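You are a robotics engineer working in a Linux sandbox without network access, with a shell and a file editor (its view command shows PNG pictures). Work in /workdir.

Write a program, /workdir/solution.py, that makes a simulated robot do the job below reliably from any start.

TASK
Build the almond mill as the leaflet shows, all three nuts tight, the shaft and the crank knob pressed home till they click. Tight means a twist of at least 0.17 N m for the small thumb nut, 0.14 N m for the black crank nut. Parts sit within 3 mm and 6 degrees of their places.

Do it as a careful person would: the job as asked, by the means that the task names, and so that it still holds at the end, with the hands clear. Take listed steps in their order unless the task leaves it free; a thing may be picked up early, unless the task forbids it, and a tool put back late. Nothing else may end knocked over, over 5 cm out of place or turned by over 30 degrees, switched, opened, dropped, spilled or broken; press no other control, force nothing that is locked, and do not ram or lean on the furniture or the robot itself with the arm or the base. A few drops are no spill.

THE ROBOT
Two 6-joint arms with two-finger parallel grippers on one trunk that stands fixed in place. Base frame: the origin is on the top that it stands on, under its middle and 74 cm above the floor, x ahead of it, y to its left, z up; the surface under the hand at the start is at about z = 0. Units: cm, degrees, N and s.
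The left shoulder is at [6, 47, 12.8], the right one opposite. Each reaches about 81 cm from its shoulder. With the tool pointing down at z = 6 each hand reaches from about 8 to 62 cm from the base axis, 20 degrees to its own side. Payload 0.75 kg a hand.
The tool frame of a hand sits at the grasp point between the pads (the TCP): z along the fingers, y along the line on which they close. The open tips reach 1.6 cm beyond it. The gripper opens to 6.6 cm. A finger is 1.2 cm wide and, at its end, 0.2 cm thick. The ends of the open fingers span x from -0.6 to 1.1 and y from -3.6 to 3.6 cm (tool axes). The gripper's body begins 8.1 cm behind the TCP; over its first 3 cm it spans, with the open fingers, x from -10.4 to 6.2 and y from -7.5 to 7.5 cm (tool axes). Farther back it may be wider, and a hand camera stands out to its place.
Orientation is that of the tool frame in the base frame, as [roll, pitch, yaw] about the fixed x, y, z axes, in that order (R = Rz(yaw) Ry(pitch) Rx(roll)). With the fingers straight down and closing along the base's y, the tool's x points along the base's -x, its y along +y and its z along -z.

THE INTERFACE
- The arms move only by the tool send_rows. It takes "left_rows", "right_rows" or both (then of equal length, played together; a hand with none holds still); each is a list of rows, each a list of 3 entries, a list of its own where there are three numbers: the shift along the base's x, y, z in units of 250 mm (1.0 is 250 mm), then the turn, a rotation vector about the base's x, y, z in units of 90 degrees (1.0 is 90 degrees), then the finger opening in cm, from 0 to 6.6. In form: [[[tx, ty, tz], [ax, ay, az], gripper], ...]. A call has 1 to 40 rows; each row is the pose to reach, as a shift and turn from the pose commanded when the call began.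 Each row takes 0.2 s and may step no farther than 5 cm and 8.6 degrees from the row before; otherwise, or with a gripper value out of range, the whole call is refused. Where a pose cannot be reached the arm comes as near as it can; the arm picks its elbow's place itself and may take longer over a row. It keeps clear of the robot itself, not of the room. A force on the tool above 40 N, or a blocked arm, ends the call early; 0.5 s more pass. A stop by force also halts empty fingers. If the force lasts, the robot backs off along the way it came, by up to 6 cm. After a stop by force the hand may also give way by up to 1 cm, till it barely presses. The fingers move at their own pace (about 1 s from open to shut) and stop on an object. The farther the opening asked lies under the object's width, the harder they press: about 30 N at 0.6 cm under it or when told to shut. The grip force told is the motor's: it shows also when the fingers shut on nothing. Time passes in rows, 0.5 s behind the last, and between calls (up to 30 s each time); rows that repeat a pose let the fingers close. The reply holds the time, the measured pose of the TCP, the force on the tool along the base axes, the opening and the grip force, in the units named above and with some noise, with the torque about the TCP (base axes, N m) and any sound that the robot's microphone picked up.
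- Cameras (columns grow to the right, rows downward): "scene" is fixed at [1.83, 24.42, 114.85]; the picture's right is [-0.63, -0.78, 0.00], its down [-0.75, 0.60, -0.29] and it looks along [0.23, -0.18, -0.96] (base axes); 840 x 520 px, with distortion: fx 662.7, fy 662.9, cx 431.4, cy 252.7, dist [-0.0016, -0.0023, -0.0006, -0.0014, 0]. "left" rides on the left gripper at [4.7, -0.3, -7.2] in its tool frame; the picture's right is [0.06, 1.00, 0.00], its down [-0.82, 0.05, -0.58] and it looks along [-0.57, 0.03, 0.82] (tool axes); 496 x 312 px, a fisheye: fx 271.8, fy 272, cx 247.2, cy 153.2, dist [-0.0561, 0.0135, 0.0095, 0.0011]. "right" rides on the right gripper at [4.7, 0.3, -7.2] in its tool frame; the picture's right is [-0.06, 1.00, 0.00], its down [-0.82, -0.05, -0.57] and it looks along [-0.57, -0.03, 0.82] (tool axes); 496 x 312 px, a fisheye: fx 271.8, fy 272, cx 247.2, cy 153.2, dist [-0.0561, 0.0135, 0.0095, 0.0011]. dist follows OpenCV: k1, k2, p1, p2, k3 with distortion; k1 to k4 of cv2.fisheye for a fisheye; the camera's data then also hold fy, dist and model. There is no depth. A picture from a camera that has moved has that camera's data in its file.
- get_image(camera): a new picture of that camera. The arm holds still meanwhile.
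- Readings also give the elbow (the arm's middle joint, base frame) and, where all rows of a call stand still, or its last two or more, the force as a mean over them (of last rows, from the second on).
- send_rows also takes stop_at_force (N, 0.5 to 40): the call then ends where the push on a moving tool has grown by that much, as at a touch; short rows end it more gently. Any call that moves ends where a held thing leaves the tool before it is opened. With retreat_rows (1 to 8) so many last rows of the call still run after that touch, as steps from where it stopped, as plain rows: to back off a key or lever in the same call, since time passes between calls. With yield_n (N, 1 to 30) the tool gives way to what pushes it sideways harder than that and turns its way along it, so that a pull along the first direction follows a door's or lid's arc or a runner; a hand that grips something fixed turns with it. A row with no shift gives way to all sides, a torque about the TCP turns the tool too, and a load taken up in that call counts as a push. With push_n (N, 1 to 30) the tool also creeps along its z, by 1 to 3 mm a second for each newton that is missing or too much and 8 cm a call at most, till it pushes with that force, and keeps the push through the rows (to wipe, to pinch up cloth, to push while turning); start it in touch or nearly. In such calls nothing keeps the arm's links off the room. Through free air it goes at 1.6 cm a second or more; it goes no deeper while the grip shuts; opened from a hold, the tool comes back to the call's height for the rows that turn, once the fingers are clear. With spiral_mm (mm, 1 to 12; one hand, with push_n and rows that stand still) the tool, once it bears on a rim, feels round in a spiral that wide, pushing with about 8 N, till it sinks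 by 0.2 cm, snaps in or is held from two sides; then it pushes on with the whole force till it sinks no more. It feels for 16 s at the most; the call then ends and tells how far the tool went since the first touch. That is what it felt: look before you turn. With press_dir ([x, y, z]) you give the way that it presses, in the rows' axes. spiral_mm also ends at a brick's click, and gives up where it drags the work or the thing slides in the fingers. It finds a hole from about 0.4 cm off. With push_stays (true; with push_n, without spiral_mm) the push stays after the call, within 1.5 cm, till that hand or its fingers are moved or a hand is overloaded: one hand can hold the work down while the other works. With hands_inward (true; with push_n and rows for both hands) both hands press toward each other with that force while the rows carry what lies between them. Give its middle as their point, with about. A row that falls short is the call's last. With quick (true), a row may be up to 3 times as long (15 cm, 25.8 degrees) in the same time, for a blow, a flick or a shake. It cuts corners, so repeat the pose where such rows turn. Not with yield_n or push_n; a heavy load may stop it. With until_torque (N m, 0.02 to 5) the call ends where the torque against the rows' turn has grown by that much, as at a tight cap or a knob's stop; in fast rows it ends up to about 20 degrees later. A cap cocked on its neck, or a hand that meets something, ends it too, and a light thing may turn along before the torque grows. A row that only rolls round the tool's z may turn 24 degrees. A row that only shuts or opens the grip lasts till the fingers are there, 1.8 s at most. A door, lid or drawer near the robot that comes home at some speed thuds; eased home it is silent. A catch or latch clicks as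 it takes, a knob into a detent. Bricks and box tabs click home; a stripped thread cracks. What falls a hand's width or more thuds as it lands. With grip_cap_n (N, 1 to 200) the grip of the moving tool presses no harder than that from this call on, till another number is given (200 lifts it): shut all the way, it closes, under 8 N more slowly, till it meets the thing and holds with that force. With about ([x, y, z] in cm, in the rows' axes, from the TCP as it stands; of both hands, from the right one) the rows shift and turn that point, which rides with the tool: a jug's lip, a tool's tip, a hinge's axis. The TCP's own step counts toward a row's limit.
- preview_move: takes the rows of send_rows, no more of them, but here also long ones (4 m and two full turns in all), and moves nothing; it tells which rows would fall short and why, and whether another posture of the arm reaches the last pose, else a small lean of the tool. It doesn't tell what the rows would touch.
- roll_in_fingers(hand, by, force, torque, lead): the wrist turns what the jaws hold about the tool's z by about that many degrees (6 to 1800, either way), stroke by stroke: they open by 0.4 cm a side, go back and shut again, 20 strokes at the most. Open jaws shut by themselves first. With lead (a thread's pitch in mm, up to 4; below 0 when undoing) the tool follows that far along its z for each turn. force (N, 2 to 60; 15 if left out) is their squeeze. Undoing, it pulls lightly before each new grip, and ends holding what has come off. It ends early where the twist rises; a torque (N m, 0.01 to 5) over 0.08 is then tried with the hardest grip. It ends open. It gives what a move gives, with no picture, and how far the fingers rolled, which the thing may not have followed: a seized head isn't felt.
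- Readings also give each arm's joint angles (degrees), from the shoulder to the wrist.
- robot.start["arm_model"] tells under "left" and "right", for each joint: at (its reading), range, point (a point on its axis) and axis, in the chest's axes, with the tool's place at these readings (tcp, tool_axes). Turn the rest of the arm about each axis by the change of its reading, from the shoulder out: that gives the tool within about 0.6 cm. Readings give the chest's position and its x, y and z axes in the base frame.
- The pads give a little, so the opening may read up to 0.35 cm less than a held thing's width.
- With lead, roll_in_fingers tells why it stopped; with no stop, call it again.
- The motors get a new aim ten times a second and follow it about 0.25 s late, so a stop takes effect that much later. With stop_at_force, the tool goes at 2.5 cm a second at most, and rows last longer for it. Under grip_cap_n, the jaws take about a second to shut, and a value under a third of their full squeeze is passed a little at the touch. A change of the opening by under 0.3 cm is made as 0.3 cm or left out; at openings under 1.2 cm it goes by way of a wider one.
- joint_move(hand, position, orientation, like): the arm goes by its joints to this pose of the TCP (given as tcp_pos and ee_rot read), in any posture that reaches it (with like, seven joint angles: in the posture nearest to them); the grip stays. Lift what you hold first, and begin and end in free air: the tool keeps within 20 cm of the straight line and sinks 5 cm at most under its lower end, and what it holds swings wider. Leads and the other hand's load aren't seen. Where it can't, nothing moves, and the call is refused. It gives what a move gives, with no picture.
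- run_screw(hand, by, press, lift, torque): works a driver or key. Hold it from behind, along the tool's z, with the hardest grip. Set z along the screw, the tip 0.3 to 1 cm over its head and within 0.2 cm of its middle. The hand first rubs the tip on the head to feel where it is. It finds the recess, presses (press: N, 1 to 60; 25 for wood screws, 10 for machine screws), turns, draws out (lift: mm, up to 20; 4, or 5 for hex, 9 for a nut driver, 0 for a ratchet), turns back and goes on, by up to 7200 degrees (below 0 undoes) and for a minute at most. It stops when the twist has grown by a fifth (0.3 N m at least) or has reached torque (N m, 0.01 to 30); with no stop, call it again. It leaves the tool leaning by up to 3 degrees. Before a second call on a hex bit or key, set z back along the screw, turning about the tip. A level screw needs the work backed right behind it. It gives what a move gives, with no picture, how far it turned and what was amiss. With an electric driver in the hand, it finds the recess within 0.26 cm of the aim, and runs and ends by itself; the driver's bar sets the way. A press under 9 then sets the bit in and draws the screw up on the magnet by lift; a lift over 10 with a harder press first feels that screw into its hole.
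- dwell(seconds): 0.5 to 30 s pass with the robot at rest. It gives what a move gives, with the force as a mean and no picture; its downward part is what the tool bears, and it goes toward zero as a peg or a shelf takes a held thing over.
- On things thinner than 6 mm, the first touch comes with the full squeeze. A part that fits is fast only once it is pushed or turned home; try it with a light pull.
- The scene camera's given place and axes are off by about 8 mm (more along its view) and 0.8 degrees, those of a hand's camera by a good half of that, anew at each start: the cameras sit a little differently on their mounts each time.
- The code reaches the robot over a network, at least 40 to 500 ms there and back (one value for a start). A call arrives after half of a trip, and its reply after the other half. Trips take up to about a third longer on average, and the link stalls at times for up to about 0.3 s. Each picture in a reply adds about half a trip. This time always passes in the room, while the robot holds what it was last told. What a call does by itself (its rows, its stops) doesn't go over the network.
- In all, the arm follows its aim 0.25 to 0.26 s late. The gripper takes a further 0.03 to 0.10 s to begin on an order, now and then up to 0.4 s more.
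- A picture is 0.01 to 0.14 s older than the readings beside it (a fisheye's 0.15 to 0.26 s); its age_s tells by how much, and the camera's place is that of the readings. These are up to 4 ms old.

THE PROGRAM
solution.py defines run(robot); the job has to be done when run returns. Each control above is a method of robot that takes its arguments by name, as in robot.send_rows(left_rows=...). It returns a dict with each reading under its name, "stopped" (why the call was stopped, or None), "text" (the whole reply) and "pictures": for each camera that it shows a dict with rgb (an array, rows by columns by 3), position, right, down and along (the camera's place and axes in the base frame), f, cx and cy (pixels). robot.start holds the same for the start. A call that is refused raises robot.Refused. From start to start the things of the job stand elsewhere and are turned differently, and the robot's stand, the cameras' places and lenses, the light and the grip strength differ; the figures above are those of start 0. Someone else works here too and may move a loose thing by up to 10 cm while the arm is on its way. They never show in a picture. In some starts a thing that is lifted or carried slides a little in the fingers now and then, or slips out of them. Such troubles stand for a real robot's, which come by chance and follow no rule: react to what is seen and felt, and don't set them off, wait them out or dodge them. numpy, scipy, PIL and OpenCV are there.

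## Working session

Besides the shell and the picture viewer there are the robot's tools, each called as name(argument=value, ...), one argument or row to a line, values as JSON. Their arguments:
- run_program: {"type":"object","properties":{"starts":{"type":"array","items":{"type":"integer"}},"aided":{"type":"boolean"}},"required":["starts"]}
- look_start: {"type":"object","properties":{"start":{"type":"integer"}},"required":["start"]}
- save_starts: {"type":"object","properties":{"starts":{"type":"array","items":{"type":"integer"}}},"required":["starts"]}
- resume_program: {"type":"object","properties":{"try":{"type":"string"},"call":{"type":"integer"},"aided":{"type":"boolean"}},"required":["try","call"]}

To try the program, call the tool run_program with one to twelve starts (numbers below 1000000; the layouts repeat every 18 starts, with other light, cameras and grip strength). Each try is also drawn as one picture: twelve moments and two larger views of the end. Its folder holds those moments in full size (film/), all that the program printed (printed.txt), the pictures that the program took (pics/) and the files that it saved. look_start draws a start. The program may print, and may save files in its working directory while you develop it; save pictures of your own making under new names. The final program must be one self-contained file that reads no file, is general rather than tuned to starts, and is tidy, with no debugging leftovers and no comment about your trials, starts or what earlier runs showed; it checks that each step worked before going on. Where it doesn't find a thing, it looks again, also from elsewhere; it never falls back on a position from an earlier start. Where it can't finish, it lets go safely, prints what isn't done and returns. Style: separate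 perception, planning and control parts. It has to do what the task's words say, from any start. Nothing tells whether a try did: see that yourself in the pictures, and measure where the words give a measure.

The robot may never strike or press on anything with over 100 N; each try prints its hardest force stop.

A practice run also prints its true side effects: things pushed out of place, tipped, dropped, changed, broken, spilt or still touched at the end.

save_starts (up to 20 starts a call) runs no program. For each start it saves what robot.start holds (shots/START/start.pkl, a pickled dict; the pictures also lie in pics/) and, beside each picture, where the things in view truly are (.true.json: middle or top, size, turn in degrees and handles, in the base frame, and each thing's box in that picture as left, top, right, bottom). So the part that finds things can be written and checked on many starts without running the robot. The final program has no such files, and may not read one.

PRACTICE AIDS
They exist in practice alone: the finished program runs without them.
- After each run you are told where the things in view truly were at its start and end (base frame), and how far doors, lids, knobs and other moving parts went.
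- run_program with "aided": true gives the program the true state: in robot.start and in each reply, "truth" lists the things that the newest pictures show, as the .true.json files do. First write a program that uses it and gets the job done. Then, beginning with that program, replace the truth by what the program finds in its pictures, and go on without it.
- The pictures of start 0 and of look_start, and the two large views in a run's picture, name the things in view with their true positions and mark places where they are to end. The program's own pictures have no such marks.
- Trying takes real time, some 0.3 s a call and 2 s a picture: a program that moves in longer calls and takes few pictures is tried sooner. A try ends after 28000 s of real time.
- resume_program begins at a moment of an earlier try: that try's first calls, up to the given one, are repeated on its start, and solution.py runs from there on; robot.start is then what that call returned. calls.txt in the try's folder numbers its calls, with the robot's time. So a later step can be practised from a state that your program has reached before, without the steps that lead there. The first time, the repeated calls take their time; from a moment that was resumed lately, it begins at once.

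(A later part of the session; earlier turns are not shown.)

```bash
cd /workdir/dev; cat src/24_table.py src/20_view.py
```

```text
CELL = 0.25
STOREY = 0.5
TABLE = ((-4.0, 70.0), (-42.0, 62.0))


def bell(offsets):
    return np.exp(-0.5 * (offsets ** 2).sum(-1))


class TableMap:
    """What views agree on about a stretch of the table, as if seen from straight above."""

    def __init__(self, views, screens=(), bounds=TABLE):
        axes = [np.arange(*span, CELL) for span in bounds]
        self.points = np.stack(np.meshgrid(*axes, [0.0], indexing="ij"), -1)[:, :, 0]
        self.views, self._edges = views, {}
        self.masks = {view: (view.clear & ~view.covered_by(screens)).astype(np.uint8)
                      for view in views}

    def _from_above(self, view, level):
        """A view's tones on a level, and the cells that it shows there."""
        points = self.points + UP * level
        pixels = view.project(points).astype(np.float32)
        seen = cv2.remap(self.masks[view], pixels, None, cv2.INTER_NEAREST)
        seen = cv2.erode(seen, np.ones((3, 3), np.uint8)) * (unit(view.eye - points)[..., 2] > 0.5)
        return cv2.remap(view.tones, pixels, None, cv2.INTER_LINEAR), seen > 0

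    @cached_property
    def looks(self):
        """Each cell's middling tones, against those of the bare table."""
        layers = []
        for view in self.views:
            tones, seen = self._from_above(view, 0.8)
            layers.append(np.where(seen[..., None], tones - view.table_tones, np.nan))
        ranked = np.sort(layers, axis=0)
        count = np.isfinite(ranked).sum(0)
        middles = np.array([np.maximum(count - 1, 0), count]) // 2
        return np.nan_to_num(np.take_along_axis(ranked, middles, 0).mean(0))

    def edges(self, storey):
        """The edges on a level, as complex numbers with twice the angle of their normal."""
        if storey not in self._edges:
            total, weight = 0, 0.5
            for view in self.views:
                tones, seen = self._from_above(view, storey * STOREY)
                dx, dy = (cv2.Scharr(tones, cv2.CV_32F, *order) / 32 for order in ((0, 1), (1, 0)))
                doubled = ((dx + 1j * dy) ** 2).sum(2)
                total = total + seen * doubled / (np.abs(doubled) + 0.06 ** 2)
                weight = weight + seen
            self._edges[storey] = (total / weight).astype(np.complex64)
        return self._edges[storey]

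    def covered(self, things, margin):
        """Mask of the cells on or near the things."""
        mask = np.zeros(self.points.shape[:2], np.uint8)
        for thing in things:
            cells = (apply(thing.pose, thing.kind.shape.hull) - self.points[0, 0])[:, 1::-1] / CELL
            cv2.fillConvexPoly(mask, cv2.convexHull(np.rint(cells).astype(np.int32)), 1)
        return cv2.distanceTransform(1 - mask, cv2.DIST_L2, 3) * CELL <= margin

    def likeness(self, kind, known):
        """How much the ground round each cell is coloured like a kind, known things left out."""
        look = np.array(kind.look)
        leeway = np.array([0.5, 0.08, 0.1]) + np.abs(look) * (0, 0.4, 0.4)
        like = bell((self.looks - look) / leeway) * ~self.covered(known, 0.3)
        size = 1 + 2 * int(0.4 * (kind.shape.high - kind.shape.low)[:2].min() / CELL)
        return cv2.blur(like, (size, size)) * ~self.covered(known, 0.5)

    def matches(self, shape, cells, yaws):
        """How well a shape's upper edges fit with its middle on each cell, for each turn."""
        points, directions = shape.edges(1e3 * UP, 0.3 + shape.radius / 10)
        level = (np.abs(directions[:, 2]) < 0.8) & ~shape.hides(points + 0.01 * UP, 1e3 * UP)
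        points = points[level] - shape.middle * (1, 1, 0)
        normals = unit(directions[level, :2]) @ (1j, 1)
        weights = (np.abs(normals ** 2 - normals[:, None] ** 2) < 0.7).sum(1) ** -0.5
        storeys, order = np.unique(np.rint(points[:, 2] / STOREY), return_inverse=True)
        margin = int(shape.radius / CELL) + 2
        edges = np.array([np.pad(self.edges(storey), margin) for storey in storeys])
        strides = np.array(edges.strides) // edges.itemsize
        halves = points[:, 0] > 0, points[:, 0] <= 0
        starts = (cells + margin) @ strides[1:]
        for yaw in yaws:
            steps = np.c_[order, np.rint(apply(turn_z(yaw), points)[:, :2] / CELL).astype(int)]
            factors = normals ** 2 * np.exp(-2j * np.radians(yaw)) * weights
            totals = [sum(edges.take(starts + step) * complex(factor)
                          for step, factor in zip(steps[half] @ strides, factors[half])).real
                      / weights[half].sum() for half in halves]
            yield np.minimum(*totals)

    def candidates(self, kind, count, known):
        """The likeliest poses of a kind beside the known things, each with its likeness."""
        shape, likeness = kind.shape, self.likeness(kind, known)
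        possible = likeness > (0.3 if shape.radius > 6 and shape.height > 2.3 else 0.01)
        spots, likeness = self.points[possible], likeness[possible]
        yaws = np.arange(0, kind.period or 1, 4.0)
        scores = np.array(list(self.matches(shape, np.argwhere(possible), yaws)))
        best, found = scores.max(0) * (1 + likeness), []
        while len(found) < count and best.max(initial=0) > 0.1:
            index = best.argmax()
            middle = upright(spots[index], yaws[scores[:, index].argmax()])
            found.append((likeness[index], middle @ shift(*-shape.middle[:2])))
            best[norm(spots - spots[index]) < max(2, (shape.high - shape.low)[:2].min() / 3)] = 0
        return found


def nearest_views(views, shape, pose, count=5):
    middle = apply(pose, shape.middle)
    shown = [view for view in views if view.shows(apply(pose, shape.hull), 0.2).mean() > 0.4]
    return sorted(shown, key=lambda view: norm(view.eye - middle))[:count]


def bodies_near(things, pose, but=None):
    return [thing.body for thing in things
            if thing is not but and flat_distance(thing.pose, pose) < 8 + thing.kind.shape.radius]


def best_quarter(views, kind, pose, others):
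    """The best fit near a pose, among the quarter turns that cover about the same ground."""
    shape = kind.shape
    length, width, _ = shape.high - shape.low
    poses = [pose @ shift(*shape.middle) @ turn_z(yaw) @ shift(*-shape.middle)
             for yaw in range(0, kind.period or 1, 90 if abs(length - width) < 0.5 else 180)]
    return max((locate(views, shape, pose, 0.6, 3 * bool(kind.period), others) for pose in poses),
               key=lambda fit: fit.support)


def sightings(table, kind, count, known):
    """Things of a kind that the map's views may show beside the known ones, with their scores."""
    for likeness, pose in table.candidates(kind, count, known):
        views = nearest_views(table.views, kind.shape, pose)
        if views:
            fit = best_quarter(views, kind, pose, bodies_near(known, pose))
            yield fit.support + 0.15 * likeness, Thing(kind, fit.pose)


def recognise(table, wanted, known, least=0.5):
    """One thing for each wanted kind that the map's views show beside the known things."""
    sites, offers = [], []
    for kind in dict.fromkeys(wanted):
        count = wanted.count(kind) + (4 if kind.shape.height < 4 else 1)
        for score, thing in sightings(table, kind, count, known):
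            site = next((number for number, other in enumerate(sites)
                         if flat_distance(other, thing.pose) < 1.8), len(sites))
            sites[site:site + 1] = [thing.pose]
            offers.append((score, site, thing))
    scores, poses = np.zeros((len(wanted), len(sites))), {}
    for score, site, thing in sorted(offers, key=first):
        scores[[kind is thing.kind for kind in wanted], site] = score
        poses[thing.kind, site] = thing.pose
    pairs = zip(*linear_sum_assignment(-np.maximum(scores, least)))
    return [Thing(wanted[row], poses[wanted[row], site])
            for row, site in pairs if scores[row, site] > least]


def slants(kind):
    """The motions about its middle by which a part may be propped up on another thing."""
    if kind.standing is PANEL:
        return [turn_x(angle) for angle in range(-36, 49, 12)]
    if kind.righted is SHAFT:
        return [raised(turn_y(angle), abs(angle) / 10.5) for angle in range(-30, 31, 6)]
    return [shift()]


def tumbled_fit(views, kind, point, others):
    """The best fit of a kind that rests near a point, turned any way.

    A fit counts for less as it sinks into the table or other things, or leans on nothing.
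    """
    shape, perches = kind.shape, kind.standing is PANEL
    size = norm(shape.hull[:, :2] - shape.middle[:2]).max()
    coarse = [view.shrunk(2 if size < 2.2 else 4) for view in views]
    step, within = 1.5 / coarse[0].scale(point), 4 if perches else np.clip(size / 2, 1.5, 3)
    middle = point + UP * (shape.middle[2] + perches)
    offsets = offsets_within(step, within, within, 1.4 * perches)
    yaws, found = np.arange(0, kind.period or 1, np.degrees(1.5 * step / size)), []
    for slant in slants(kind):
        free = offsets[clearance(others, middle + slant[:3, 3] + offsets) > 0.1]
        poses = [upright(middle, yaw) @ slant @ shift(*-shape.middle) for yaw in yaws if len(free)]
        found += search(coarse, shape, poses, free, others, keep=8, doubt=6 * size)
    skin = shape.edges(1e3 * UP, 0.5)[0]
    bulk, best = np.vstack([skin, (skin + shape.middle) / 2]), Fit(shift(*point), 0.0, 0)
    for _, pose in sorted(found, key=lambda entry: 0.003 * tilt_of(entry[1]) - entry[0])[:24]:
        lift, lean = (1, 8) if perches or tilt_of(pose) > 1 else (0.03, 0.3)
        fit = refine(views, shape, pose, (1, 1, lift, lean, lean, 8 * bool(kind.period)), others,
                     shift(*shape.middle), reach=7)
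        aligned, _ = search(views, shape, [fit.pose], IN_PLACE, others, doubt=40)[0]
        points = apply(fit.pose, bulk)
        gaps, sunk = clearance(others, points), point[2] - points[:, 2].min()
        fit.support = ((fit.support + aligned) / 2 - 0.6 * np.mean(gaps < -0.1)
                       - 0.06 * (tilt_of(fit.pose) > 2 and gaps.min() > 0.6 and not perches)
                       - 0.25 * max(0, sunk - 0.4 if perches else abs(sunk) - 0.08))
        if fit.support > best.support and tilt_of(fit.pose) < 50:
            best = fit
    return best


def identify(views, guess, known):
    """How a part lies near where it is guessed to be: a score, and the thing.

    A fallen part shows fainter edges than an upright one does, which is made up for.
    """
    others, options = bodies_near(known, guess.pose), []
    for kind in attitudes(guess.kind.standing):
        level = guess.pose[2, 3] * (kind is SHAFT)
        fit = tumbled_fit(views, kind, np.array([*guess.middle[:2], level]), others)
        options.append((fit.support + 0.06 * bool(kind.righted), Thing(kind, fit.pose)))
    best = max(options, key=first)[1]; log('IDENT', best.kind.name, len(views), *['%.0f:%.2f' % (tilt_of(t.kind.lie), s) for s, t in options], show(best.kind.standing, best.pose @ best.kind.lie), truth(best.kind, best.pose)); [mark(view, best.kind.standing, best.pose @ best.kind.lie) for view in views]  #D
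    return max(options, key=first)


def find_leaflet(points):
    """The leaning board on which most features lie, with its prop: one thing or none."""
    points = points[points[:, 2] > 2]
    if len(points) < 60:
        return []
    a, b, c = np.random.default_rng(0).choice(points, (3, 200))
    normals = unit(np.cross(b - a, c - a))
    heights = ((points - a[:, None]) * normals[:, None]).sum(2)
    near = (np.abs(heights) < 0.4) & (norm(normals) > 0.5)[:, None]
    points = points[near[near.sum(1).argmax()]]
    normal = np.linalg.svd(points - points.mean(0), full_matrices=False)[2][2]
    normal *= np.sign(normal[2])
    across = unit(np.cross(UP, normal))
    pose = make_pose(points.mean(0), np.c_[across, np.cross(normal, across), normal])
    low, high = np.percentile(apply(inverse(pose), points), (0.3, 99.7), axis=0)
    board = block(low[0] - 2, high[0] + 2, -pose[2, 3] / pose[2, 1], high[1] + 2.5, -12, 0.2)
    return [Thing(Kind("leaflet", SILVER, Shape(board)), pose)]


class Clutter:
    """How high things may stand that are neither bare table nor known, cm by cm."""

    CORNER, STEP = np.array([-10.0, -60.0]), 1.5

    def __init__(self, views, things):
        axes = (np.arange(self.CORNER[0], 75), np.arange(self.CORNER[1], 66),
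                np.arange(1, 14) * self.STEP)
        points = np.stack(np.meshgrid(*axes, indexing="ij"), -1)
        shown = free = 0
        for view in views:
            pixels = view.project(points).astype(np.float32).reshape(len(points), -1, 2)
            masks = np.dstack([view.clear, self._accounted_for(view, things)]).astype(np.uint8)
            marks = cv2.remap(masks, pixels, None, cv2.INTER_NEAREST).reshape(*points.shape[:3], 2)
            steep = unit(view.eye - points)[..., 2] > 0.6
            shown, free = shown + marks[..., 0] * steep, free + marks[..., 1] * steep
        self.heights = np.cumprod((free <= 0.2 * shown) & (shown > 0), axis=2).sum(2) * self.STEP

    @staticmethod
    def _accounted_for(view, things):
        busy = cv2.GaussianBlur(view.edge_maps.max(0), (0, 0), 2)
        odd = ((bell((view.tones - view.table_tones) / (0.45, 0.08, 0.08)) < 0.5)
               | (busy > np.median(busy[view.clear]) + 0.22))
        known = cv2.dilate(view.covered_by(things).astype(np.uint8), np.ones((11, 11), np.uint8))
        odd = (odd & (known == 0) | ~view.clear).astype(np.uint8)
        disc = cv2.getStructuringElement(cv2.MORPH_ELLIPSE, (31, 31))
        return cv2.morphologyEx(odd, cv2.MORPH_CLOSE, disc) == 0

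    def __call__(self, points):
        """From 0 for a point clear of the clutter to 1 for a point well inside it."""
        heights = map_coordinates(self.heights, (points[:, :2] - self.CORNER).T, order=1)
        return np.clip((1.2 * heights - points[:, 2]) / 4, 0, 1)
# ======================================================================================
# PERCEPTION
# ======================================================================================

EDGE_BINS = 8
IN_PLACE = np.zeros((1, 3))


@dataclass
class Calibration:
    """How an arm's joints and its camera truly sit, against what is read."""

    kinematics: Kinematics
    joints: np.ndarray = field(default_factory=lambda: np.zeros(6))
    mount: np.ndarray = field(default_factory=lambda: np.zeros(6))

    def correction(self, angles):
        """The pose that takes the tool from where it is read to where it is."""
        forward = self.kinematics.forward
        return forward(angles + self.joints) @ inverse(forward(angles))


class View:
    """A picture of a hand's fisheye camera, with the camera's place and the hand's state."""

    def __init__(self, picture, calibration, angles, read_tool, opening):
        self.rgb = picture["rgb"]
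        self.size = np.array(self.rgb.shape[1::-1])
        self.focal = np.array([picture["f"], picture["fy"]])
        self.centre = np.array([picture["cx"], picture["cy"]])
        self.distortion = np.array(picture["dist"], float)
        axes = np.array([picture[name] for name in ("right", "down", "along")]).T
        self.read_pose = make_pose(apply(read_tool, calibration.kinematics.camera),
                                   Rotation.from_matrix(axes).as_matrix())
        self.angles, self.read_tool, self.opening = angles, read_tool, opening
        self.calibrate(calibration)

    def calibrate(self, calibration):
        correction = calibration.correction(self.angles)
        self.pose = correction @ self.read_pose @ twist(calibration.mount)
        self.eye = self.pose[:3, 3]
        self.tool = correction @ self.read_tool

    def shrunk(self, factor):
        """The same view with fewer pixels."""
        view = copy(self)
        for name, member in vars(View).items():
            if isinstance(member, cached_property):
                vars(view).pop(name, None)
        view.size, view.focal = self.size // factor, self.focal / factor
        view.rgb = cv2.resize(self.rgb, None, fx=1 / factor, fy=1 / factor,
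                              interpolation=cv2.INTER_AREA)
        view.centre = (self.centre + 0.5) / factor - 0.5
        return view

    def project(self, points):
        local = (points - self.eye) @ self.pose[:3, :3]
        radius = np.maximum(norm(local[..., :2]), 1e-9)
        angle = np.arctan2(radius, local[..., 2])
        scale = angle * np.polyval([*self.distortion[::-1], 1], angle ** 2) / radius
        return local[..., :2] * scale[..., None] * self.focal + self.centre

    def local_rays(self, pixels):
        flat = ((np.asarray(pixels, float) - self.centre) / self.focal).reshape(-1, 1, 2)
        flat = cv2.fisheye.undistortPoints(flat, np.eye(3), self.distortion).reshape(-1, 2)
        return unit(np.c_[flat, np.ones(len(flat))])

    def rays(self, pixels):
        return self.local_rays(pixels) @ self.pose[:3, :3].T

    def scale(self, point):
        """Pixels for each cm at that point."""
        return self.focal[0] / norm(point - self.eye)

    def behind_fingers(self, points, margin=0.08):
        hidden = np.zeros(len(points), bool)
        local = apply(inverse(self.tool), np.vstack([self.eye, points]))
        for side, planes in itertools.product((-1, 1), FINGER_HULLS):
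            mirrored = local * (1, side, 1) - (0, self.opening / 2, 0)
            heights = mirrored @ planes[:, :3].T + planes[:, 3] - margin
            slope = heights[1:] - heights[0] + 1e-12
            share = -heights[0] / slope
            enter = np.where(slope < 0, share, 0).max(1)
            leave = np.where(slope > 0, share, 1).min(1)
            hidden |= np.maximum(enter, 0) < np.minimum(leave, 1)
        return hidden

    def shows(self, points, margin=0.08):
        pixels = self.project(points)
        inside = ((pixels > 3) & (pixels < self.size - 4)).all(1)
        return inside & ~self.behind_fingers(points, margin)

    @cached_property
    def clear(self):
        """Mask of the pixels that the fingers leave free."""
        columns, rows = np.meshgrid(*(np.arange(1.5, n, 4) for n in self.size))
        points = self.eye + 30 * self.rays(np.c_[columns.ravel(), rows.ravel()])
        free = ~self.behind_fingers(points, 0.15).reshape(rows.shape)
        return cv2.resize(free.astype(np.float32), tuple(self.size)) > 0.9

    def covered_by(self, things):
        """Mask of the pixels within the things' convex outlines."""
        mask = np.zeros(self.size[::-1], np.uint8)
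        for shape, pose in (thing.body for thing in things):
            points = apply(pose, shape.edges(apply(inverse(pose), self.eye), 0.5)[0])
            points = points[unit(points - self.eye) @ self.pose[:3, 2] > 0.3]
            if len(points):
                cv2.fillConvexPoly(mask, cv2.convexHull(self.project(points).astype(np.int32)), 1)
        return mask > 0

    @cached_property
    def tones(self):
        """Log brightness and two log colour contrasts."""
        smooth = cv2.GaussianBlur(self.rgb.astype(np.float32), (0, 0), 0.7)
        red, green, blue = np.moveaxis(np.log(smooth + 20), 2, 0)
        return np.dstack([(red + green + blue) / 3, red - green, (red + green) / 2 - blue])

    @cached_property
    def table_tones(self):
        samples = self.tones[self.clear][::7]
        return np.median(samples[samples[:, 0] > np.percentile(samples[:, 0], 25)], axis=0)

    @cached_property
    def gradients(self):
        return [cv2.Scharr(self.tones, cv2.CV_32F, *order) / 32 for order in ((1, 0), (0, 1))]

    @cached_property
    def faint(self):
        """The edge strength that is hardly told from the picture's grain."""
        strength = np.sqrt(sum((g ** 2).sum(2) for g in self.gradients))
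        return max(0.012, 3.0 * float(np.percentile(strength[self.clear], 35)))

    @cached_property
    def edge_maps(self):
        """For each direction across an edge, how surely one runs through or by each pixel."""
        gx, gy = self.gradients
        total = (gx ** 2 + gy ** 2).sum(2) + 1e-9
        maps = []
        for angle in np.arange(EDGE_BINS) * np.pi / EDGE_BINS:
            c, s = float(np.cos(angle)), float(np.sin(angle))
            power = ((c * gx + s * gy) ** 2).sum(2)
            line = np.zeros((5, 5), np.uint8)
            dx, dy = round(2 * c), round(2 * s)
            cv2.line(line, (2 - dx, 2 - dy), (2 + dx, 2 + dy), 1)
            crest = power / (cv2.dilate(power, line) + 1e-9)
            sharp = (np.sqrt(power) - np.sqrt(cv2.erode(power, line))) ** 2
            sure = sharp / (sharp + self.faint ** 2 / 2) * crest ** 2 * (power / total) ** 3
            maps.append(np.maximum(sure, 0.7 * cv2.dilate(sure, np.ones((3, 3), np.uint8))))
        return np.array(maps)

    def edges_across(self, pixels, normals, reach):
        """Offsets along each normal at which edges cross it, and how sure each is."""
        steps = np.arange(-reach - 1, reach + 1.1, 0.5)
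        spots = (pixels[:, None] + normals[:, None] * steps[:, None]).astype(np.float32)
        along = (normals[:, None, ::-1] * (1, -1)).astype(np.float32)
        slope = sum(cv2.remap(g, spots + along * k, None, cv2.INTER_CUBIC) * n[:, None, None]
                    for g, n in zip(self.gradients, normals.T) for k in (-1, 0, 1))
        strength = norm(slope) / 3
        steepness = strength * np.exp(cv2.remap(self.tones, spots, None, cv2.INTER_CUBIC)[..., 0])
        before, here, after = steepness[:, :-2], steepness[:, 1:-1], steepness[:, 2:]
        peak = (here >= before) & (here > after)
        between = (before - after) / np.minimum(before - 2 * here + after, -1e-9) / 4
        sure = strength ** 2 / (strength ** 2 + (1.5 * self.faint) ** 2)
        return steps[1:-1] + between * peak, sure[:, 1:-1] * peak


@dataclass
class Outline:
    """The edges of a shape that a view shows: in the shape's axes and in the picture."""

    points: np.ndarray
    pixels: np.ndarray
    normals: np.ndarray

    @cached_property
    def weights(self):
        """Points count the more, the fewer others run their way."""
        rarity = (np.abs(self.normals @ self.normals.T) > 0.85).sum(1) ** -0.6
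        return rarity * len(rarity) / max(rarity.sum(), 1e-9)


def outline(view, shape, pose, others=(), spacing=3.0):
    """The edges in sight; others are (shape, pose) pairs that may stand before them."""
    eye = apply(inverse(pose), view.eye)
    points, directions = shape.edges(eye, spacing / view.scale(apply(pose, shape.middle)))
    placed = apply(pose, points)
    keep = np.flatnonzero(view.shows(placed))
    for body, place in ((shape, pose), *others):
        back = inverse(place)
        keep = keep[~body.hides(apply(back, placed[keep]), apply(back, view.eye))]
    pixels = view.project(placed[keep])
    along = unit(view.project(apply(pose, points[keep] + 0.01 * directions[keep])) - pixels)
    return Outline(points[keep], pixels, along[:, ::-1] * (1, -1))


def edge_support(view, edges, moves):
    """The share of an outline that lies on edges, for each move (moves x points x 2)."""
    angles = np.arctan2(edges.normals[:, 1], edges.normals[:, 0])
    bins = np.rint(angles / np.pi * EDGE_BINS).astype(int) % EDGE_BINS
    spots = np.clip(np.rint(edges.pixels + moves), 0, view.size - 1).astype(np.int32)
    return view.edge_maps[bins, spots[..., 1], spots[..., 0]] @ edges.weights / (len(bins) + 8)


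def pixel_motion(view, edges, pose, pivot):
    """How each outline point moves in the picture with the six motions about a pivot."""
    local = apply(inverse(pivot) @ pose, edges.points)
    moved = [apply(pivot @ twist(step), local) for step in np.eye(6) * 1e-3]
    return (view.project(np.array(moved)) - edges.pixels) / 1e-3


@dataclass
class Fit:
    """A pose found in pictures: the share of its edges seen there, and their number."""

    pose: np.ndarray
    support: float
    count: int


def refine(views, shape, pose, freedom, others=(), pivot=None, reach=4.0, carried=False):
    """Draws a shape onto the nearest edges of the views.

    freedom: how far the pose may be off, along and about the axes of the pivot, which is given
    in the shape's axes. A carried shape's pose is given in the tool's axes.
    """
    pivot = np.eye(4) if pivot is None else pivot
    stiffness = 1 / np.maximum(np.array(freedom, float), 1e-4) ** 2
    total, support, count = np.zeros(6), 0.0, 0
    for widths in ((reach / 2, reach / 3, reach / 4), (1.0, 0.8, 0.7), (0.7, 0.6, 0.6)):
        rows = []
        for view in views:
            placed = view.tool @ pose if carried else pose
            edges = outline(view, shape, placed, others)
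            if len(edges.points):
                motion = pixel_motion(view, edges, placed, placed @ pivot)
                rows.append(((motion * edges.normals).sum(2).T, edges.weights,
                             *view.edges_across(edges.pixels, edges.normals, np.ceil(reach))))
        if not rows:
            return Fit(pose, 0.0, 0)
        slopes, weights, offsets, sure = map(np.concatenate, zip(*rows))
        step = np.zeros(6)
        for width in np.repeat(widths, 3):
            belief = sure * np.exp(-0.5 * ((offsets - (slopes @ step)[:, None]) / width) ** 2)
            seen = belief.sum(1)
            aim = (belief * offsets).sum(1) / (seen + 1e-9)
            weighted = slopes.T * (seen / (seen + 0.25))
            step = np.linalg.solve(weighted @ slopes + np.diag(stiffness),
                                   weighted @ aim - stiffness * total)
        pose = pose @ pivot @ twist(step) @ inverse(pivot)
        total += step
        near = np.abs(offsets - (slopes @ step)[:, None]) < 1.1
        count = len(slopes)
        support = float((sure * near).max(1) @ weights / (count + 8))
    return Fit(pose, support, count)


def search(views, shape, poses, offsets, others=(), carried=False, keep=1, doubt=1e-9):
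    """The best few of the poses, each shifted by its best offset, with their support.

    doubt: a number of edge points counted as not found, against poses that are hardly in view.
    """
    found = []
    for pose in poses:
        support, weight = np.zeros(len(offsets)), doubt
        for view in views:
            frame = view.tool if carried else np.eye(4)
            edges = outline(view, shape, frame @ pose, others, spacing=4.0)
            if len(edges.points):
                pivot = frame @ shift(*pose[:3, 3])
                moves = np.tensordot(offsets, pixel_motion(view, edges, frame @ pose, pivot)[:3], 1)
                support += edge_support(view, edges, moves) * len(edges.points)
                weight += len(edges.points)
        for _ in range(keep):
            best = support.argmax()
            found.append((support[best] / weight, shift(*offsets[best]) @ pose))
            support[norm(offsets - offsets[best]) < 0.25] = 0
    return sorted(found, key=lambda entry: -entry[0])[:keep]


def offsets_within(step, x=0.0, y=0.0, z=0.0):
    axes = [np.arange(-round(reach / step), round(reach / step) + 1) * step for reach in (x, y, z)]
    return np.array(np.meshgrid(*axes)).reshape(3, -1).T


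def locate(views, shape, pose, within, turn=0.0, others=(), lift=0.03, lean=0.05):
    """Finds a standing shape within some cm and some degrees of a pose."""
    step = 1.5 / max(view.scale(pose[:3, 3]) for view in views)
    count = int(np.ceil(np.radians(turn) * shape.radius / step / 2.5))
    poses = [pose @ turn_z(yaw) for yaw in np.linspace(-turn, turn, 2 * count + 1)]
    found = search(views, shape, poses, offsets_within(step, within, within), others, keep=2)
    freedom = (1, 1, lift, lean, lean, 5 if turn else 0)
    fits = [refine(views, shape, guess, freedom, others) for _, guess in found]
    return max(fits, key=lambda fit: fit.support - 0.04 * flat_distance(fit.pose, pose))
```

```bash
cd /workdir/dev; cat src/30_plan.py src/40_control.py
```

```text
# ======================================================================================
# PLANNING
# ======================================================================================

FARTHEST = 0.985
# How far arm and hand may stand out sideways beyond the shoulder, where no camera looks.
OVERHANG = 11.5
# With its hand nearer to the shoulder than this, the robot may find its own body in the way.
NEAREST = 19.0
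# How far before a thing a level hand stops to look at it.
STANDOFF = 6.0
# The cost from which on a hand would surely run into something.
HOPELESS = 25.0
FITTER = "left"
TILTS = (0, 7, -7, 15, -15, 25, -25, 33, -33, 40, -40, 45, -45, 50, -50)


@dataclass
class Choice:
    """A grip with its tilt, the tool's pose for it, and how much speaks against it.

    into: the kind as which the thing is to be put down.
    placing: the tool's pose in that kind's axes.
    """

    cost: float
    hand: str
    grip: Grip
    tilt: float
    tool: np.ndarray
    into: Kind = None
    placing: np.ndarray = None

    @property
    def stance(self):
        """The tool's pose in the part's axes."""
        return self.grip.tool(self.tilt)


NO_CHOICE = Choice(np.inf, None, None, 0, None)


class Planner:
    """Chooses grips, places and ways that the arms reach and that touch nothing."""

    def __init__(self, kinematics, things):
        self.kinematics, self.things = kinematics, things
        self.clutter = lambda points: np.zeros(len(points))
        self.nearest, self.failures = NEAREST - 2, []

    def posture_cost(self, hand, tool, roll=100):
        arm = self.kinematics[hand]
        angles = arm.solve(tool)
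        if angles is None:
            return np.inf
        room = np.minimum(angles - arm.limits[:, 0], arm.limits[:, 1] - angles)
        stretch = norm(arm.wrist(tool)) / (arm.upper + arm.fore)
        if (room.min() < 5 or stretch > FARTHEST or angles[4] < 15 or abs(angles[3]) > roll
                or angles[2] > 152 or arm.hand_gap(tool) < self.nearest
                or max(arm.overhang(angles), arm.hand_overhang(tool)) > OVERHANG):
            return np.inf
        return (max(0, stretch - 0.89) ** 2 * 400 + max(0, 35 - angles[4]) / 20
                + max(0, 20 - room.min()) / 15 + abs(angles[5]) / 400 + abs(angles[3]) / 200
                + max(0, arm.overhang(angles) - OVERHANG + 2) / 2
                + max(0, NEAREST - arm.hand_gap(tool)) ** 2 / 2)

    def contact_cost(self, points, margin, ignored=()):
        """Grows as the points come nearer than the margin to a thing."""
        gaps = []
        for thing in self.things:
            shape, pose = thing.body
            near = norm(points[:, :2] - pose[:2, 3]) < shape.radius + margin + 1
            if near.any() and thing not in ignored:
                gaps.append(shape.clearance(apply(inverse(pose), points[near])).min())
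        return float(np.sum(np.maximum(0, 1 - np.array(gaps) / margin) ** 2))

    def obstruction(self, tools, points, margin, ignored=()):
        """How much things and clutter are in the way of points that ride through tool poses."""
        swept = np.vstack([apply(tool, points) for tool in tools])
        return self.contact_cost(swept, margin, ignored) + self.clutter(swept).max()

    def tool_cost(self, hand, tool, opening, rise, ignored=()):
        """What speaks against a tool pose and against the way straight up from it."""
        cost = max(self.posture_cost(hand, tool), self.posture_cost(hand, raised(tool, rise)))
        if not np.isfinite(cost):
            return cost
        body, roots, fingers = (apply(tool, points) for points in (
            HAND_POINTS, both_fingers(FINGER_ROOT, opening), both_fingers(FINGER_POINTS, opening)))
        worked_on = self.mill_under(apply(tool, PAD))
        return (cost + 8 * self.contact_cost(body, 2.0, worked_on)
                + 2 * self.contact_cost(body, 0.1)
                + 8 * self.contact_cost(roots, 1.8, [*ignored, *worked_on])
                + 3 * self.contact_cost(fingers, 0.8, [*ignored, *worked_on])
                + 6 * max(0, 1.5 - body[:, 2].min()) ** 2
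                + 6 * self.clutter(np.vstack([body, fingers])).max()
                + 2 * sum(norm(apply(tool, HAND_POINTS[0]) - apply(failure, HAND_POINTS[0])) < 4
                          for failure in self.failures))

    def mill_under(self, point):
        """The mill's parts, if the point is over its base."""
        mill = [thing for thing in self.things if thing.fitted]
        over = any(np.abs(apply(inverse(thing.pose), point)[:2]).max() < BASE.shape.high[0]
                   for thing in mill if thing.kind is BASE)
        return mill if over else []

    def best_turn(self, hand, kind, pose, held, opening, rise, ignored=()):
        """The best tool pose, with its cost, among the turns that leave a part looking alike."""
        tools = [pose @ turn_z(yaw) @ held for yaw in range(0, 360, kind.period or 15)]
        return min(((self.tool_cost(hand, tool, opening, rise, ignored), tool) for tool in tools),
                   key=first)

    def transfer(self, hand, thing, goal, rise, into=None, tilt_cost=0.12):
        """The best grip with which one hand takes a thing from its place to a goal."""
        best, into = NO_CHOICE, into or thing.kind
        for tilt, grip in itertools.product(TILTS, thing.kind.grips):
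            held = grip.tool(tilt)
            placing = into.lie @ inverse(thing.kind.lie) @ held
            steepest = max(abs(tilt), tilt_of(placing @ DOWN))
            cost = steepest * tilt_cost if steepest < max(TILTS) + 1 else np.inf
            if cost < best.cost:
                taking, tool = self.best_turn(hand, thing.kind, thing.pose, held, grip.opening,
                                              4.0, [thing])
                cost += taking
            if cost < best.cost:
                cost += self.best_turn(hand, into, goal, placing, grip.slack, rise, [thing])[0]
            if cost < best.cost:
                best = Choice(cost, hand, grip, tilt, tool, into, placing)
        return best

    def pinch(self, thing, grip, guide):
        """The best way for a level hand to take a thing and its guide between its fingers."""
        best = NO_CHOICE
        for hand, lean, yaw in itertools.product(HANDS, (90, -90), range(0, 360, 10)):
            grip = replace(grip, lean=lean, yaw=yaw)
            tool = thing.pose @ grip.tool(0)
            way = [tool @ shift(z=-back) for back in (0, STANDOFF / 2, STANDOFF)]
            cost = max(self.posture_cost(hand, pose, roll=150)
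                       for pose in (*way, raised(way[-1], 8)))
            if cost < best.cost:
                cost += 8 * self.obstruction(way, OPEN_HAND, 1.5, [thing, guide])
            if cost < best.cost:
                best = Choice(cost, hand, grip, 0, tool)
        return best

    def free_spots(self, thing, hand, into):
        """Points where a hand can set a thing down for the fitting hand, the best first."""
        spots = np.array([(*thing.middle[:2], 0)]
                         + [(x, y, 0) for x in range(14, 46, 2) for y in range(-8, 46, 2)])
        shape, room = into.shape, np.full(len(spots), 5.0)
        radius = norm(shape.hull[:, :2] - shape.middle[:2]).max()
        for other in self.things:
            if other is not thing:
                gaps = clearance([other.body], spots + UP / 2)
                room = np.minimum(room, gaps - radius - min(other.kind.shape.height, 10) / 4)
        reaches = np.array([norm(spots[:, :2] - self.kinematics[name].shoulder[:2])
                            for name in (hand, FITTER)])
        costs = (norm(spots - thing.pose[:3, 3]) / 15 + (5 - room) ** 2 / 5
                 + np.maximum(0, np.abs(reaches - 43) - 11).sum(0))
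        costs[0] *= into is thing.kind
        usable = (room > 0) & (self.clutter(spots) < 0.1)
        while usable.any():
            spot = spots[np.where(usable, costs, np.inf).argmin()]
            usable &= norm(spots - spot) > 4
            yield spot

    def stagings(self, thing, into):
        """Ways to set a thing down on a free place, each as a cost, a choice and a pose."""
        fallen, least = thing.kind.righted is not None, np.inf
        yaws = yaw_of(thing.pose) + np.arange(0, into.period * fallen or 1, 45)
        for rank, *spots in zip(range(10 if fallen else 4),
                                *(self.free_spots(thing, hand, into) for hand in HANDS)):
            if least <= rank:
                break
            for (hand, spot), yaw in itertools.product(zip(HANDS, spots), yaws):
                pose = upright(spot, yaw) @ shift(*-into.shape.middle[:2])
                choice = self.transfer(hand, thing, pose, 3.0, into, tilt_cost=0.05)
                least = min(least, choice.cost + 0.3 * rank)
                yield choice.cost + 0.3 * rank, choice, pose

    def staging(self, thing):
        """A choice and a free place that bring a thing nearer to how the fitting hand takes it."""
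        options = self.stagings(thing, thing.kind.righted or thing.kind)
        return min(options, key=first, default=(np.inf, NO_CHOICE, None))[1:]

    def delivery(self, thing, goal, rise):
        """How to take a thing toward its goal: a choice, and a place if it has to stop between."""
        if thing.kind.righted:
            return self.righting(thing, goal, rise)
        direct = self.transfer(FITTER, thing, goal, rise)
        if direct.cost > (6 if thing.kind is PANEL else 0.8) and thing.kind is not SHAFT:
            staged, spot = self.staging(thing)
            if np.isfinite(staged.cost):
                second = self.transfer(FITTER, Thing(thing.kind, spot), goal, rise)
                if staged.cost + second.cost + 0.5 < direct.cost:
                    return staged, spot
        return direct, None

    def righting(self, thing, goal, rise):
        """The delivery of a fallen part; where it is hard to turn, it is first laid elsewhere."""
        into, later = thing.kind.righted, copy(self)
        later.things = [other for other in self.things if other is not thing]

        def cost_at(pose):
            laid = Thing(thing.kind, pose)
            if into is SHAFT:
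                return later.transfer(FITTER, laid, goal, rise, into, 0.05).cost
            return min(later.transfer(hand, laid, pose, 3, into, 0.05).cost for hand in HANDS)

        if into is SHAFT:
            choice, spot = self.transfer(FITTER, thing, goal, rise, into, 0.05), None
        else:
            choice, spot = self.staging(thing)
        options = [(choice.cost + 5 * (tilt_of(thing.pose) > 8), choice, spot)]
        if options[0][0] > 5:
            options += [(cost + cost_at(pose) + 1, choice, pose)
                        for cost, choice, pose in self.stagings(thing, thing.kind)
                        if cost < HOPELESS]
        return min(options, key=first)[1:]

    def hemmed_in(self, base):
        """The loose parts that would be hard to get at beside the mill, as it is by their step."""
        seats, later = {BASE: base.pose}, copy(self)
        for step in LEAFLET:
            for thing in self.things:
                if (thing.kind is step.kind and not thing.kind.rest
                        and flat_distance(thing.pose, base.pose) < 18):
                    then, now = (planner.staging(thing)[0].cost for planner in (later, self))
                    if then > max(3, now + 1.5):
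                        yield thing
            seats[step.kind] = seats[step.guide] @ step.seat
            later.things = later.things + [Thing(step.kind, seats[step.kind])]

    def slide(self, base):
        """A post by which to draw the base nearer, and the shift; none if it stands near enough."""
        arm = self.kinematics[FITTER]
        posts = sorted((base.pose @ shift(x, y) for x in (-5.3, 5.3) for y in (-5.3, 5.3)),
                       key=lambda post: norm(post[:3, 3] - arm.shoulder))
        if norm(arm.wrist(raised(posts[-1] @ DOWN, 10))) < 0.955 * (arm.upper + arm.fore):
            return None, None
        toward = unit((arm.shoulder - base.pose[:3, 3]) * (1, 1, 0))
        foot = apply(base.pose, grid(((-7.8, 7.8), (-7.8, 7.8), (0.5, 0.5)), 0.8))
        shifts = [length * apply(turn_z(angle), toward)
                  for length in (4.2, 3.6, 3.0, 2.4) for angle in range(-50, 51, 10)]
        gains = [step @ toward - 4 * self.contact_cost(foot + step, 1.0, [base]) for step in shifts]
        return Thing(POST, posts[0]), shift(*shifts[np.argmax(gains)])

    def vantage(self, hands, point, distance, liking):
        """A hand and a tool pose from which its camera has a point between the open fingers."""
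        best = (HOPELESS / 3, None, None)
        for farther, tilt, hand, yaw in itertools.product((0, 3, 7, 12), (10, -10, 30, -25), hands,
                                                          range(0, 360, 20)):
            back = distance + farther
            tool = upright(point, yaw) @ turn_y(tilt) @ DOWN @ shift(0.4 * back - 3, 0, -back)
            cost = farther / 5 + abs(tilt - 10) / 40 + liking(tool)
            if cost < best[0]:
                cost += self.tool_cost(hand, tool, WIDEST, 0)
            if cost < best[0]:
                way = [self.within_reach(hand, raised(tool, rise)) for rise in (0, 4, 8, 12)]
                if self.obstruction(way, OPEN_HAND, 1.5) < 0.3:
                    best = cost, hand, tool
        return best[1:]

    def overview(self, hand, tool, turns=(75, -75, 45, -45, 0)):
        """A pose above a tool pose at which the open hand, turned aside, is clear of all things."""
        options = []
        for turn, rise in itertools.product(turns, np.arange(3, 13, 1.5)):
            pose = raised(tool, rise) @ turn_z(turn)
            x, y = (inverse(pose) @ tool)[:2, 3]
            pose = self.within_reach(hand, pose @ shift(max(0, x - 1.5), y))
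            options.append((self.obstruction([pose], OPEN_HAND, 1.5) + rise / 100
                            + max(0, 2 - apply(pose, OPEN_HAND)[:, 2].min())
                            + max(0, abs((inverse(pose) @ tool)[1, 3]) - 1) / 6
                            - abs(turn) / 400 + min(self.posture_cost(hand, pose), 20) / 10, pose))
        return min(options, key=first)[1]

    def twist_range(self, hand, tool, opening):
        """The longest span of the last joint's angles in which the hand touches nothing."""
        arm = self.kinematics[hand]
        angles = arm.solve(self.within_reach(hand, tool))

        def free(twist_angle):
            points = apply(arm.forward(np.r_[angles[:5], twist_angle]),
                           np.vstack([HAND_POINTS, both_fingers(FINGER_ROOT, opening)]))
            return self.contact_cost(points, 1.0) == 0

        twists = np.linspace(*(arm.limits[5] + (22, -22)), 32)
        span = max((list(run) for clear, run in itertools.groupby(twists, free) if clear),
                   key=len, default=twists)
        return span[0], span[-1]

    def within_reach(self, hand, tool):
        """The pose, moved to or from the shoulder as far as the arm needs it."""
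        arm = self.kinematics[hand]
        longest = FARTHEST * (arm.upper + arm.fore)
        tool = raised(tool, min(0, longest - 5 - arm.wrist(tool)[2]))
        wrist = arm.wrist(tool)
        outward = unit(wrist[:2])
        spare = np.sqrt(longest ** 2 - wrist[2] ** 2) - norm(wrist[:2])
        tool = shift(*outward * min(0, spare)) @ tool
        angles = arm.solve(tool)
        while norm(arm.wrist(tool)) < longest and (
                angles is None or angles[1] < 0 and arm.overhang(angles) > OVERHANG
                or arm.hand_gap(tool) < self.nearest + 2.5):
            tool = shift(*outward / 4) @ tool
            angles = arm.solve(tool)
        tool = arm.forward(np.clip(angles, arm.limits[:, 0] + 3, arm.limits[:, 1] - 3))
        return shift(y=np.sign(arm.shoulder[1]) * min(0, OVERHANG - arm.hand_overhang(tool))) @ tool

    def route(self, hand, start, end, opening, load=None, ignored=()):
        """Poses that lead up, across and down; load: points carried, in the tool's axes."""
        arm = self.kinematics[hand]
        points = np.vstack([HAND_POINTS[::3], both_fingers(FINGER_POINTS[::2], opening)]
                           + ([] if load is None else [load]))
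        options = []
        lowest = min(start[2, 3], end[2, 3])
        for level in np.arange(lowest, max(lowest + 4, 36), 2.5):
            ends = [[self.within_reach(hand, raised(pose, rise))
                     for rise in np.linspace(0, max(0, level - pose[2, 3]), 6)]
                    for pose in (start, end)]
            here, there = (arm.solve(column[-1]) for column in ends)
            count = int(np.abs((there - here) * (1, 1, 1, 0.5, 0.5, 0.3)).max() / 2.5) + 3
            across = [self.within_reach(hand, arm.forward(angles))
                      for angles in np.linspace(here, there, count)]
            swept = np.vstack([apply(pose, points) for pose in across])
            cost = (self.contact_cost(swept, 3.0, ignored) + self.clutter(swept).max()
                    + max(0, 3 - swept[:, 2].min()))
            options.append((cost + 0.004 * level, ends[0] + across + ends[1][::-1]))
            if cost < 0.01:
                break
        return min(options, key=first)[1]


# ======================================================================================
# CONTROL
# ======================================================================================

# Half the angle through which each joint's aim moves before its friction gives way.
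JOINT_PLAY = np.array([0.28, 0.58, 0.36, 0.1, 0.03, 0.2])
# Degrees by which shoulder and elbow give way for each cm that the wrist lies out from them.
JOINT_SAG = 0.0215
# The share of a joint's shortfall that is made up for in its next move.
JOINT_LEARNING = np.array([0, 0.2, 0.2, 0.15, 0.15, 0.15])
# N m for each radian that a joint is kept from its aim.
JOINT_STIFFNESS = np.array([43, 265, 227, 78, 37, 10.4])
# N cm of the shoulder's friction that show in the force read while the arm sinks.
SHOULDER_FRICTION = 115


class Setback(Exception):
    """A step that did not work out."""


class FellShort(Setback):
    """A pose that the robot would not take."""


class GiveUp(Exception):
    """A reason why the job cannot be finished."""


class Link:
    """The robot, with its newest readings."""

    def __init__(self, robot):
        self.robot, self.readings = robot, dict(robot.start)
        self.replies = []

    def call(self, control, **arguments):
        try:
            reply = getattr(self.robot, control)(**arguments)
        except self.robot.Refused as refusal:
            raise Setback(f"the robot refused {control}: {refusal}") from refusal
        self.readings.update(reply)
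        self.replies.append(reply["text"])
        return reply

    def clicked_since(self, count):
        return any(line.startswith("heard") and ("snap" in line or "click" in line)
                   for text in self.replies[count:] for line in text.splitlines())


def lead_after(lead, step):
    """By how much the joints' aims have to lead them for a step."""
    return lead + np.clip(np.abs(step) / 0.12, 0, 1) * (np.sign(step) * JOINT_PLAY - lead)


class Arm:
    """Moves one hand to true poses, allowing for its calibration, its sag and its friction."""

    def __init__(self, link, hand):
        self.link, self.hand = link, hand
        start = link.readings
        self.kinematics = Kinematics(start["arm_model"][hand], np.array(start["chest position"]))
        self.calibration = Calibration(self.kinematics)
        self.ordered_opening = WIDEST
        self.lead, self.bias = np.zeros(6), np.zeros(6)
        self.order, self.anchored = self._order_for(self.angles), False

    def _reading(self, name):
        return np.array(self.link.readings[f"{self.hand}_{name}"], float)

    @property
    def opening(self):
        return float(self._reading("gripper_width"))

    @property
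    def force(self):
        return self._reading("wrist_force")

    @property
    def bearing(self):
        """N with which the sinking tool bears on something, as told by the shoulder's load."""
        lever, force = self.read_tool[:3, 3] - self.kinematics.shoulder, self.force
        reach = norm(lever[:2])
        return force[2] - (force[:2] @ lever[:2] / reach * lever[2] + SHOULDER_FRICTION) / reach

    @property
    def torque(self):
        return float(self._reading("ft_torque")[2])

    @property
    def read_angles(self):
        return self.kinematics.angles(self._reading("joint angles"))

    @property
    def read_tool(self):
        return make_pose(self._reading("tcp_pos"),
                         self.kinematics.forward(self.read_angles)[:3, :3])

    @property
    def tool(self):
        return self.calibration.correction(self.read_angles) @ self.read_tool

    @property
    def angles(self):
        return self.angles_for(self.tool)

    def angles_for(self, pose):
        angles = self.kinematics.solve(pose)
        if angles is None:
            raise Setback(f"a pose lies beyond the {self.hand} arm's reach")
        return angles

    def look(self):
        picture = self.link.call("get_image", camera=self.hand)["pictures"][self.hand]
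        return View(picture, self.calibration, self.read_angles, self.read_tool, self.opening)

    def _order_for(self, aim):
        """The angles to command so that joints without friction would rest at the aim."""
        arm = self.kinematics
        fore = arm.fore * np.sin(np.radians(aim[1] + aim[2]))
        upper = arm.upper * np.sin(np.radians(aim[1] + arm.crook))
        sag = JOINT_SAG * np.array([0, upper + fore, fore, 0, 0, 0])
        return aim + self.bias - sag - self.calibration.joints

    @property
    def aim(self):
        angles = self.angles
        return angles + self.order - self._order_for(angles)

    def anchor(self):
        """Commands the present pose outright, so that rows start from a known one."""
        pose = self.kinematics.forward(self.order)
        turns = Rotation.from_matrix(pose[:3, :3]).as_euler("xyz", degrees=True)
        self.link.call("joint_move", hand=self.hand, position=pose[:3, 3].tolist(),
                       orientation=turns.tolist(), like=self._reading("joint angles").tolist())
        self.anchored = True

    def _send(self, orders, **options):
        """Sends a row for each set of joint orders."""
        forward = self.kinematics.forward
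        leap = np.abs((orders[0] - self.order) / (3.5, 3.5, 4, 7, 7, 23)).max()
        orders = [*np.linspace(self.order, orders[0], int(leap) + 2)[1:], *orders[1:]]
        for start in range(0, len(orders), 40):
            origin, batch = forward(self.order), orders[start:start + 40]
            rows = [[((pose[:3, 3] - origin[:3, 3]) / 25).tolist(),
                     (rotation_between(origin, pose) / 90).tolist(), self.ordered_opening]
                    for pose in map(forward, batch)]
            reply = self.link.call("send_rows", **{f"{self.hand}_rows": rows}, **options)
            self.order = batch[-1]
            if reply["stopped"] or "out of reach" in reply["text"]:
                self.lead = np.zeros(6)
                self.order, self.anchored = self._order_for(self.angles), False
                if reply["stopped"]:
                    raise Setback(f"the {self.hand} arm was stopped: {reply['stopped']}")
                raise FellShort(f"the {self.hand} arm fell short of a pose")

    def play(self, aims, touching=False, **options):
        """Moves the joints' aims. In free air, what they fall short by is made up for next time."""
        before, steps = self.angles, np.diff([self.aim, *aims], axis=0)
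        self._send([self._order_for(aim) for aim in aims], **options)
        for step in steps:
            self.lead = np.clip(self.lead + step, -JOINT_PLAY, JOINT_PLAY)
        lag = aims[-1] - self.angles
        stuck = np.abs(self.angles - before) < 0.25
        self.lead[stuck] = np.clip(lag, -JOINT_PLAY, JOINT_PLAY)[stuck]
        if not touching:
            self.learn(lag - self.lead)

    def learn(self, shortfall):
        self.bias = self.bias + JOINT_LEARNING * np.clip(shortfall, -0.5, 0.5)

    def stay(self, rows=1, **options):
        self.play([self.aim] * rows, **options)

    def past_friction(self, path):
        """Aims with which the joints follow a path of angles even where they turn back."""
        aims, lead = [], self.lead
        for angles, step in zip(path, np.diff([self.angles, *path], axis=0)):
            lead = lead_after(lead, step)
            aims.append(angles + lead)
        return aims

    def follow(self, way, pace=3.8, swing=7.5, rest=0, **options):
        """Moves along poses by at most pace cm and swing degrees a row, easing in and out."""
        way = [self.tool, *way]
        rows = [max(norm(b[:3, 3] - a[:3, 3]) / pace, norm(rotation_between(a, b)) / swing, 1e-6)
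                for a, b in zip(way, way[1:])]
        marks = np.r_[0, np.cumsum(rows)]
        steps = np.ones(int(np.ceil(marks[-1])))
        if marks[-1] * pace > 3:
            steps = np.r_[0.4, steps, 0.5, 0.2]
        spots = np.interp(np.cumsum(steps) / steps.sum() * marks[-1], marks, np.arange(len(way)))
        legs = np.minimum(spots.astype(int), len(way) - 2)
        path = [self.angles_for(blend(way[leg], way[leg + 1], spot - leg))
                for leg, spot in zip(legs, spots)]
        aims = self.past_friction(path)
        self.play(aims + aims[-1:] * rest, **options)

    def move(self, target, pace=1.5, rest=1, **options):
        self.follow([target], pace, 5, rest, **options)

    def home_in(self, target, within=0.15, pace=1.0):
        """Moves to a pose, and aims beyond it for as long as the soft joints fall short of it."""
        aim = target
        for _ in range(4):
            self.move(aim, pace, rest=2, touching=True)
            short = (target - self.tool)[:3, 3]
            log('  home', short)  #D
            if norm(short) < within:
                break
            aim = shift(*0.8 * short) @ aim

    def give(self, angles):
        """Degrees by which the joints' aims lead them for each N that the pads push down."""
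        forward = self.kinematics.forward
        sinking = [apply(forward(angles), PAD)[2] - apply(forward(angles + nudge), PAD)[2]
                   for nudge in 0.01 * np.eye(6)]
        return np.degrees(np.array(sinking) / 100 / np.radians(0.01) / JOINT_STIFFNESS)

    def strain(self, angles, force):
        """Aims for the joints with which the pads push down by a force at these angles."""
        lead = force * self.give(angles)
        return angles + lead + np.clip(lead / 0.1, -1, 1) * JOINT_PLAY

    def roll(self, twist_angle, pace=22.0, **options):
        """Turns the last joint alone to an angle."""
        aim = self.aim
        count = int(np.ceil(abs(twist_angle - aim[5]) / pace + 1e-6))
        angles = np.linspace(aim[5], twist_angle, count + 1)[1:]
        self.play([np.r_[aim[:5], angle] for angle in angles], touching=True, **options)

    def set_opening(self, opening, **options):
        self.ordered_opening = float(np.clip(opening, 0, WIDEST))
        self.stay(2, touching=True, **options)
```

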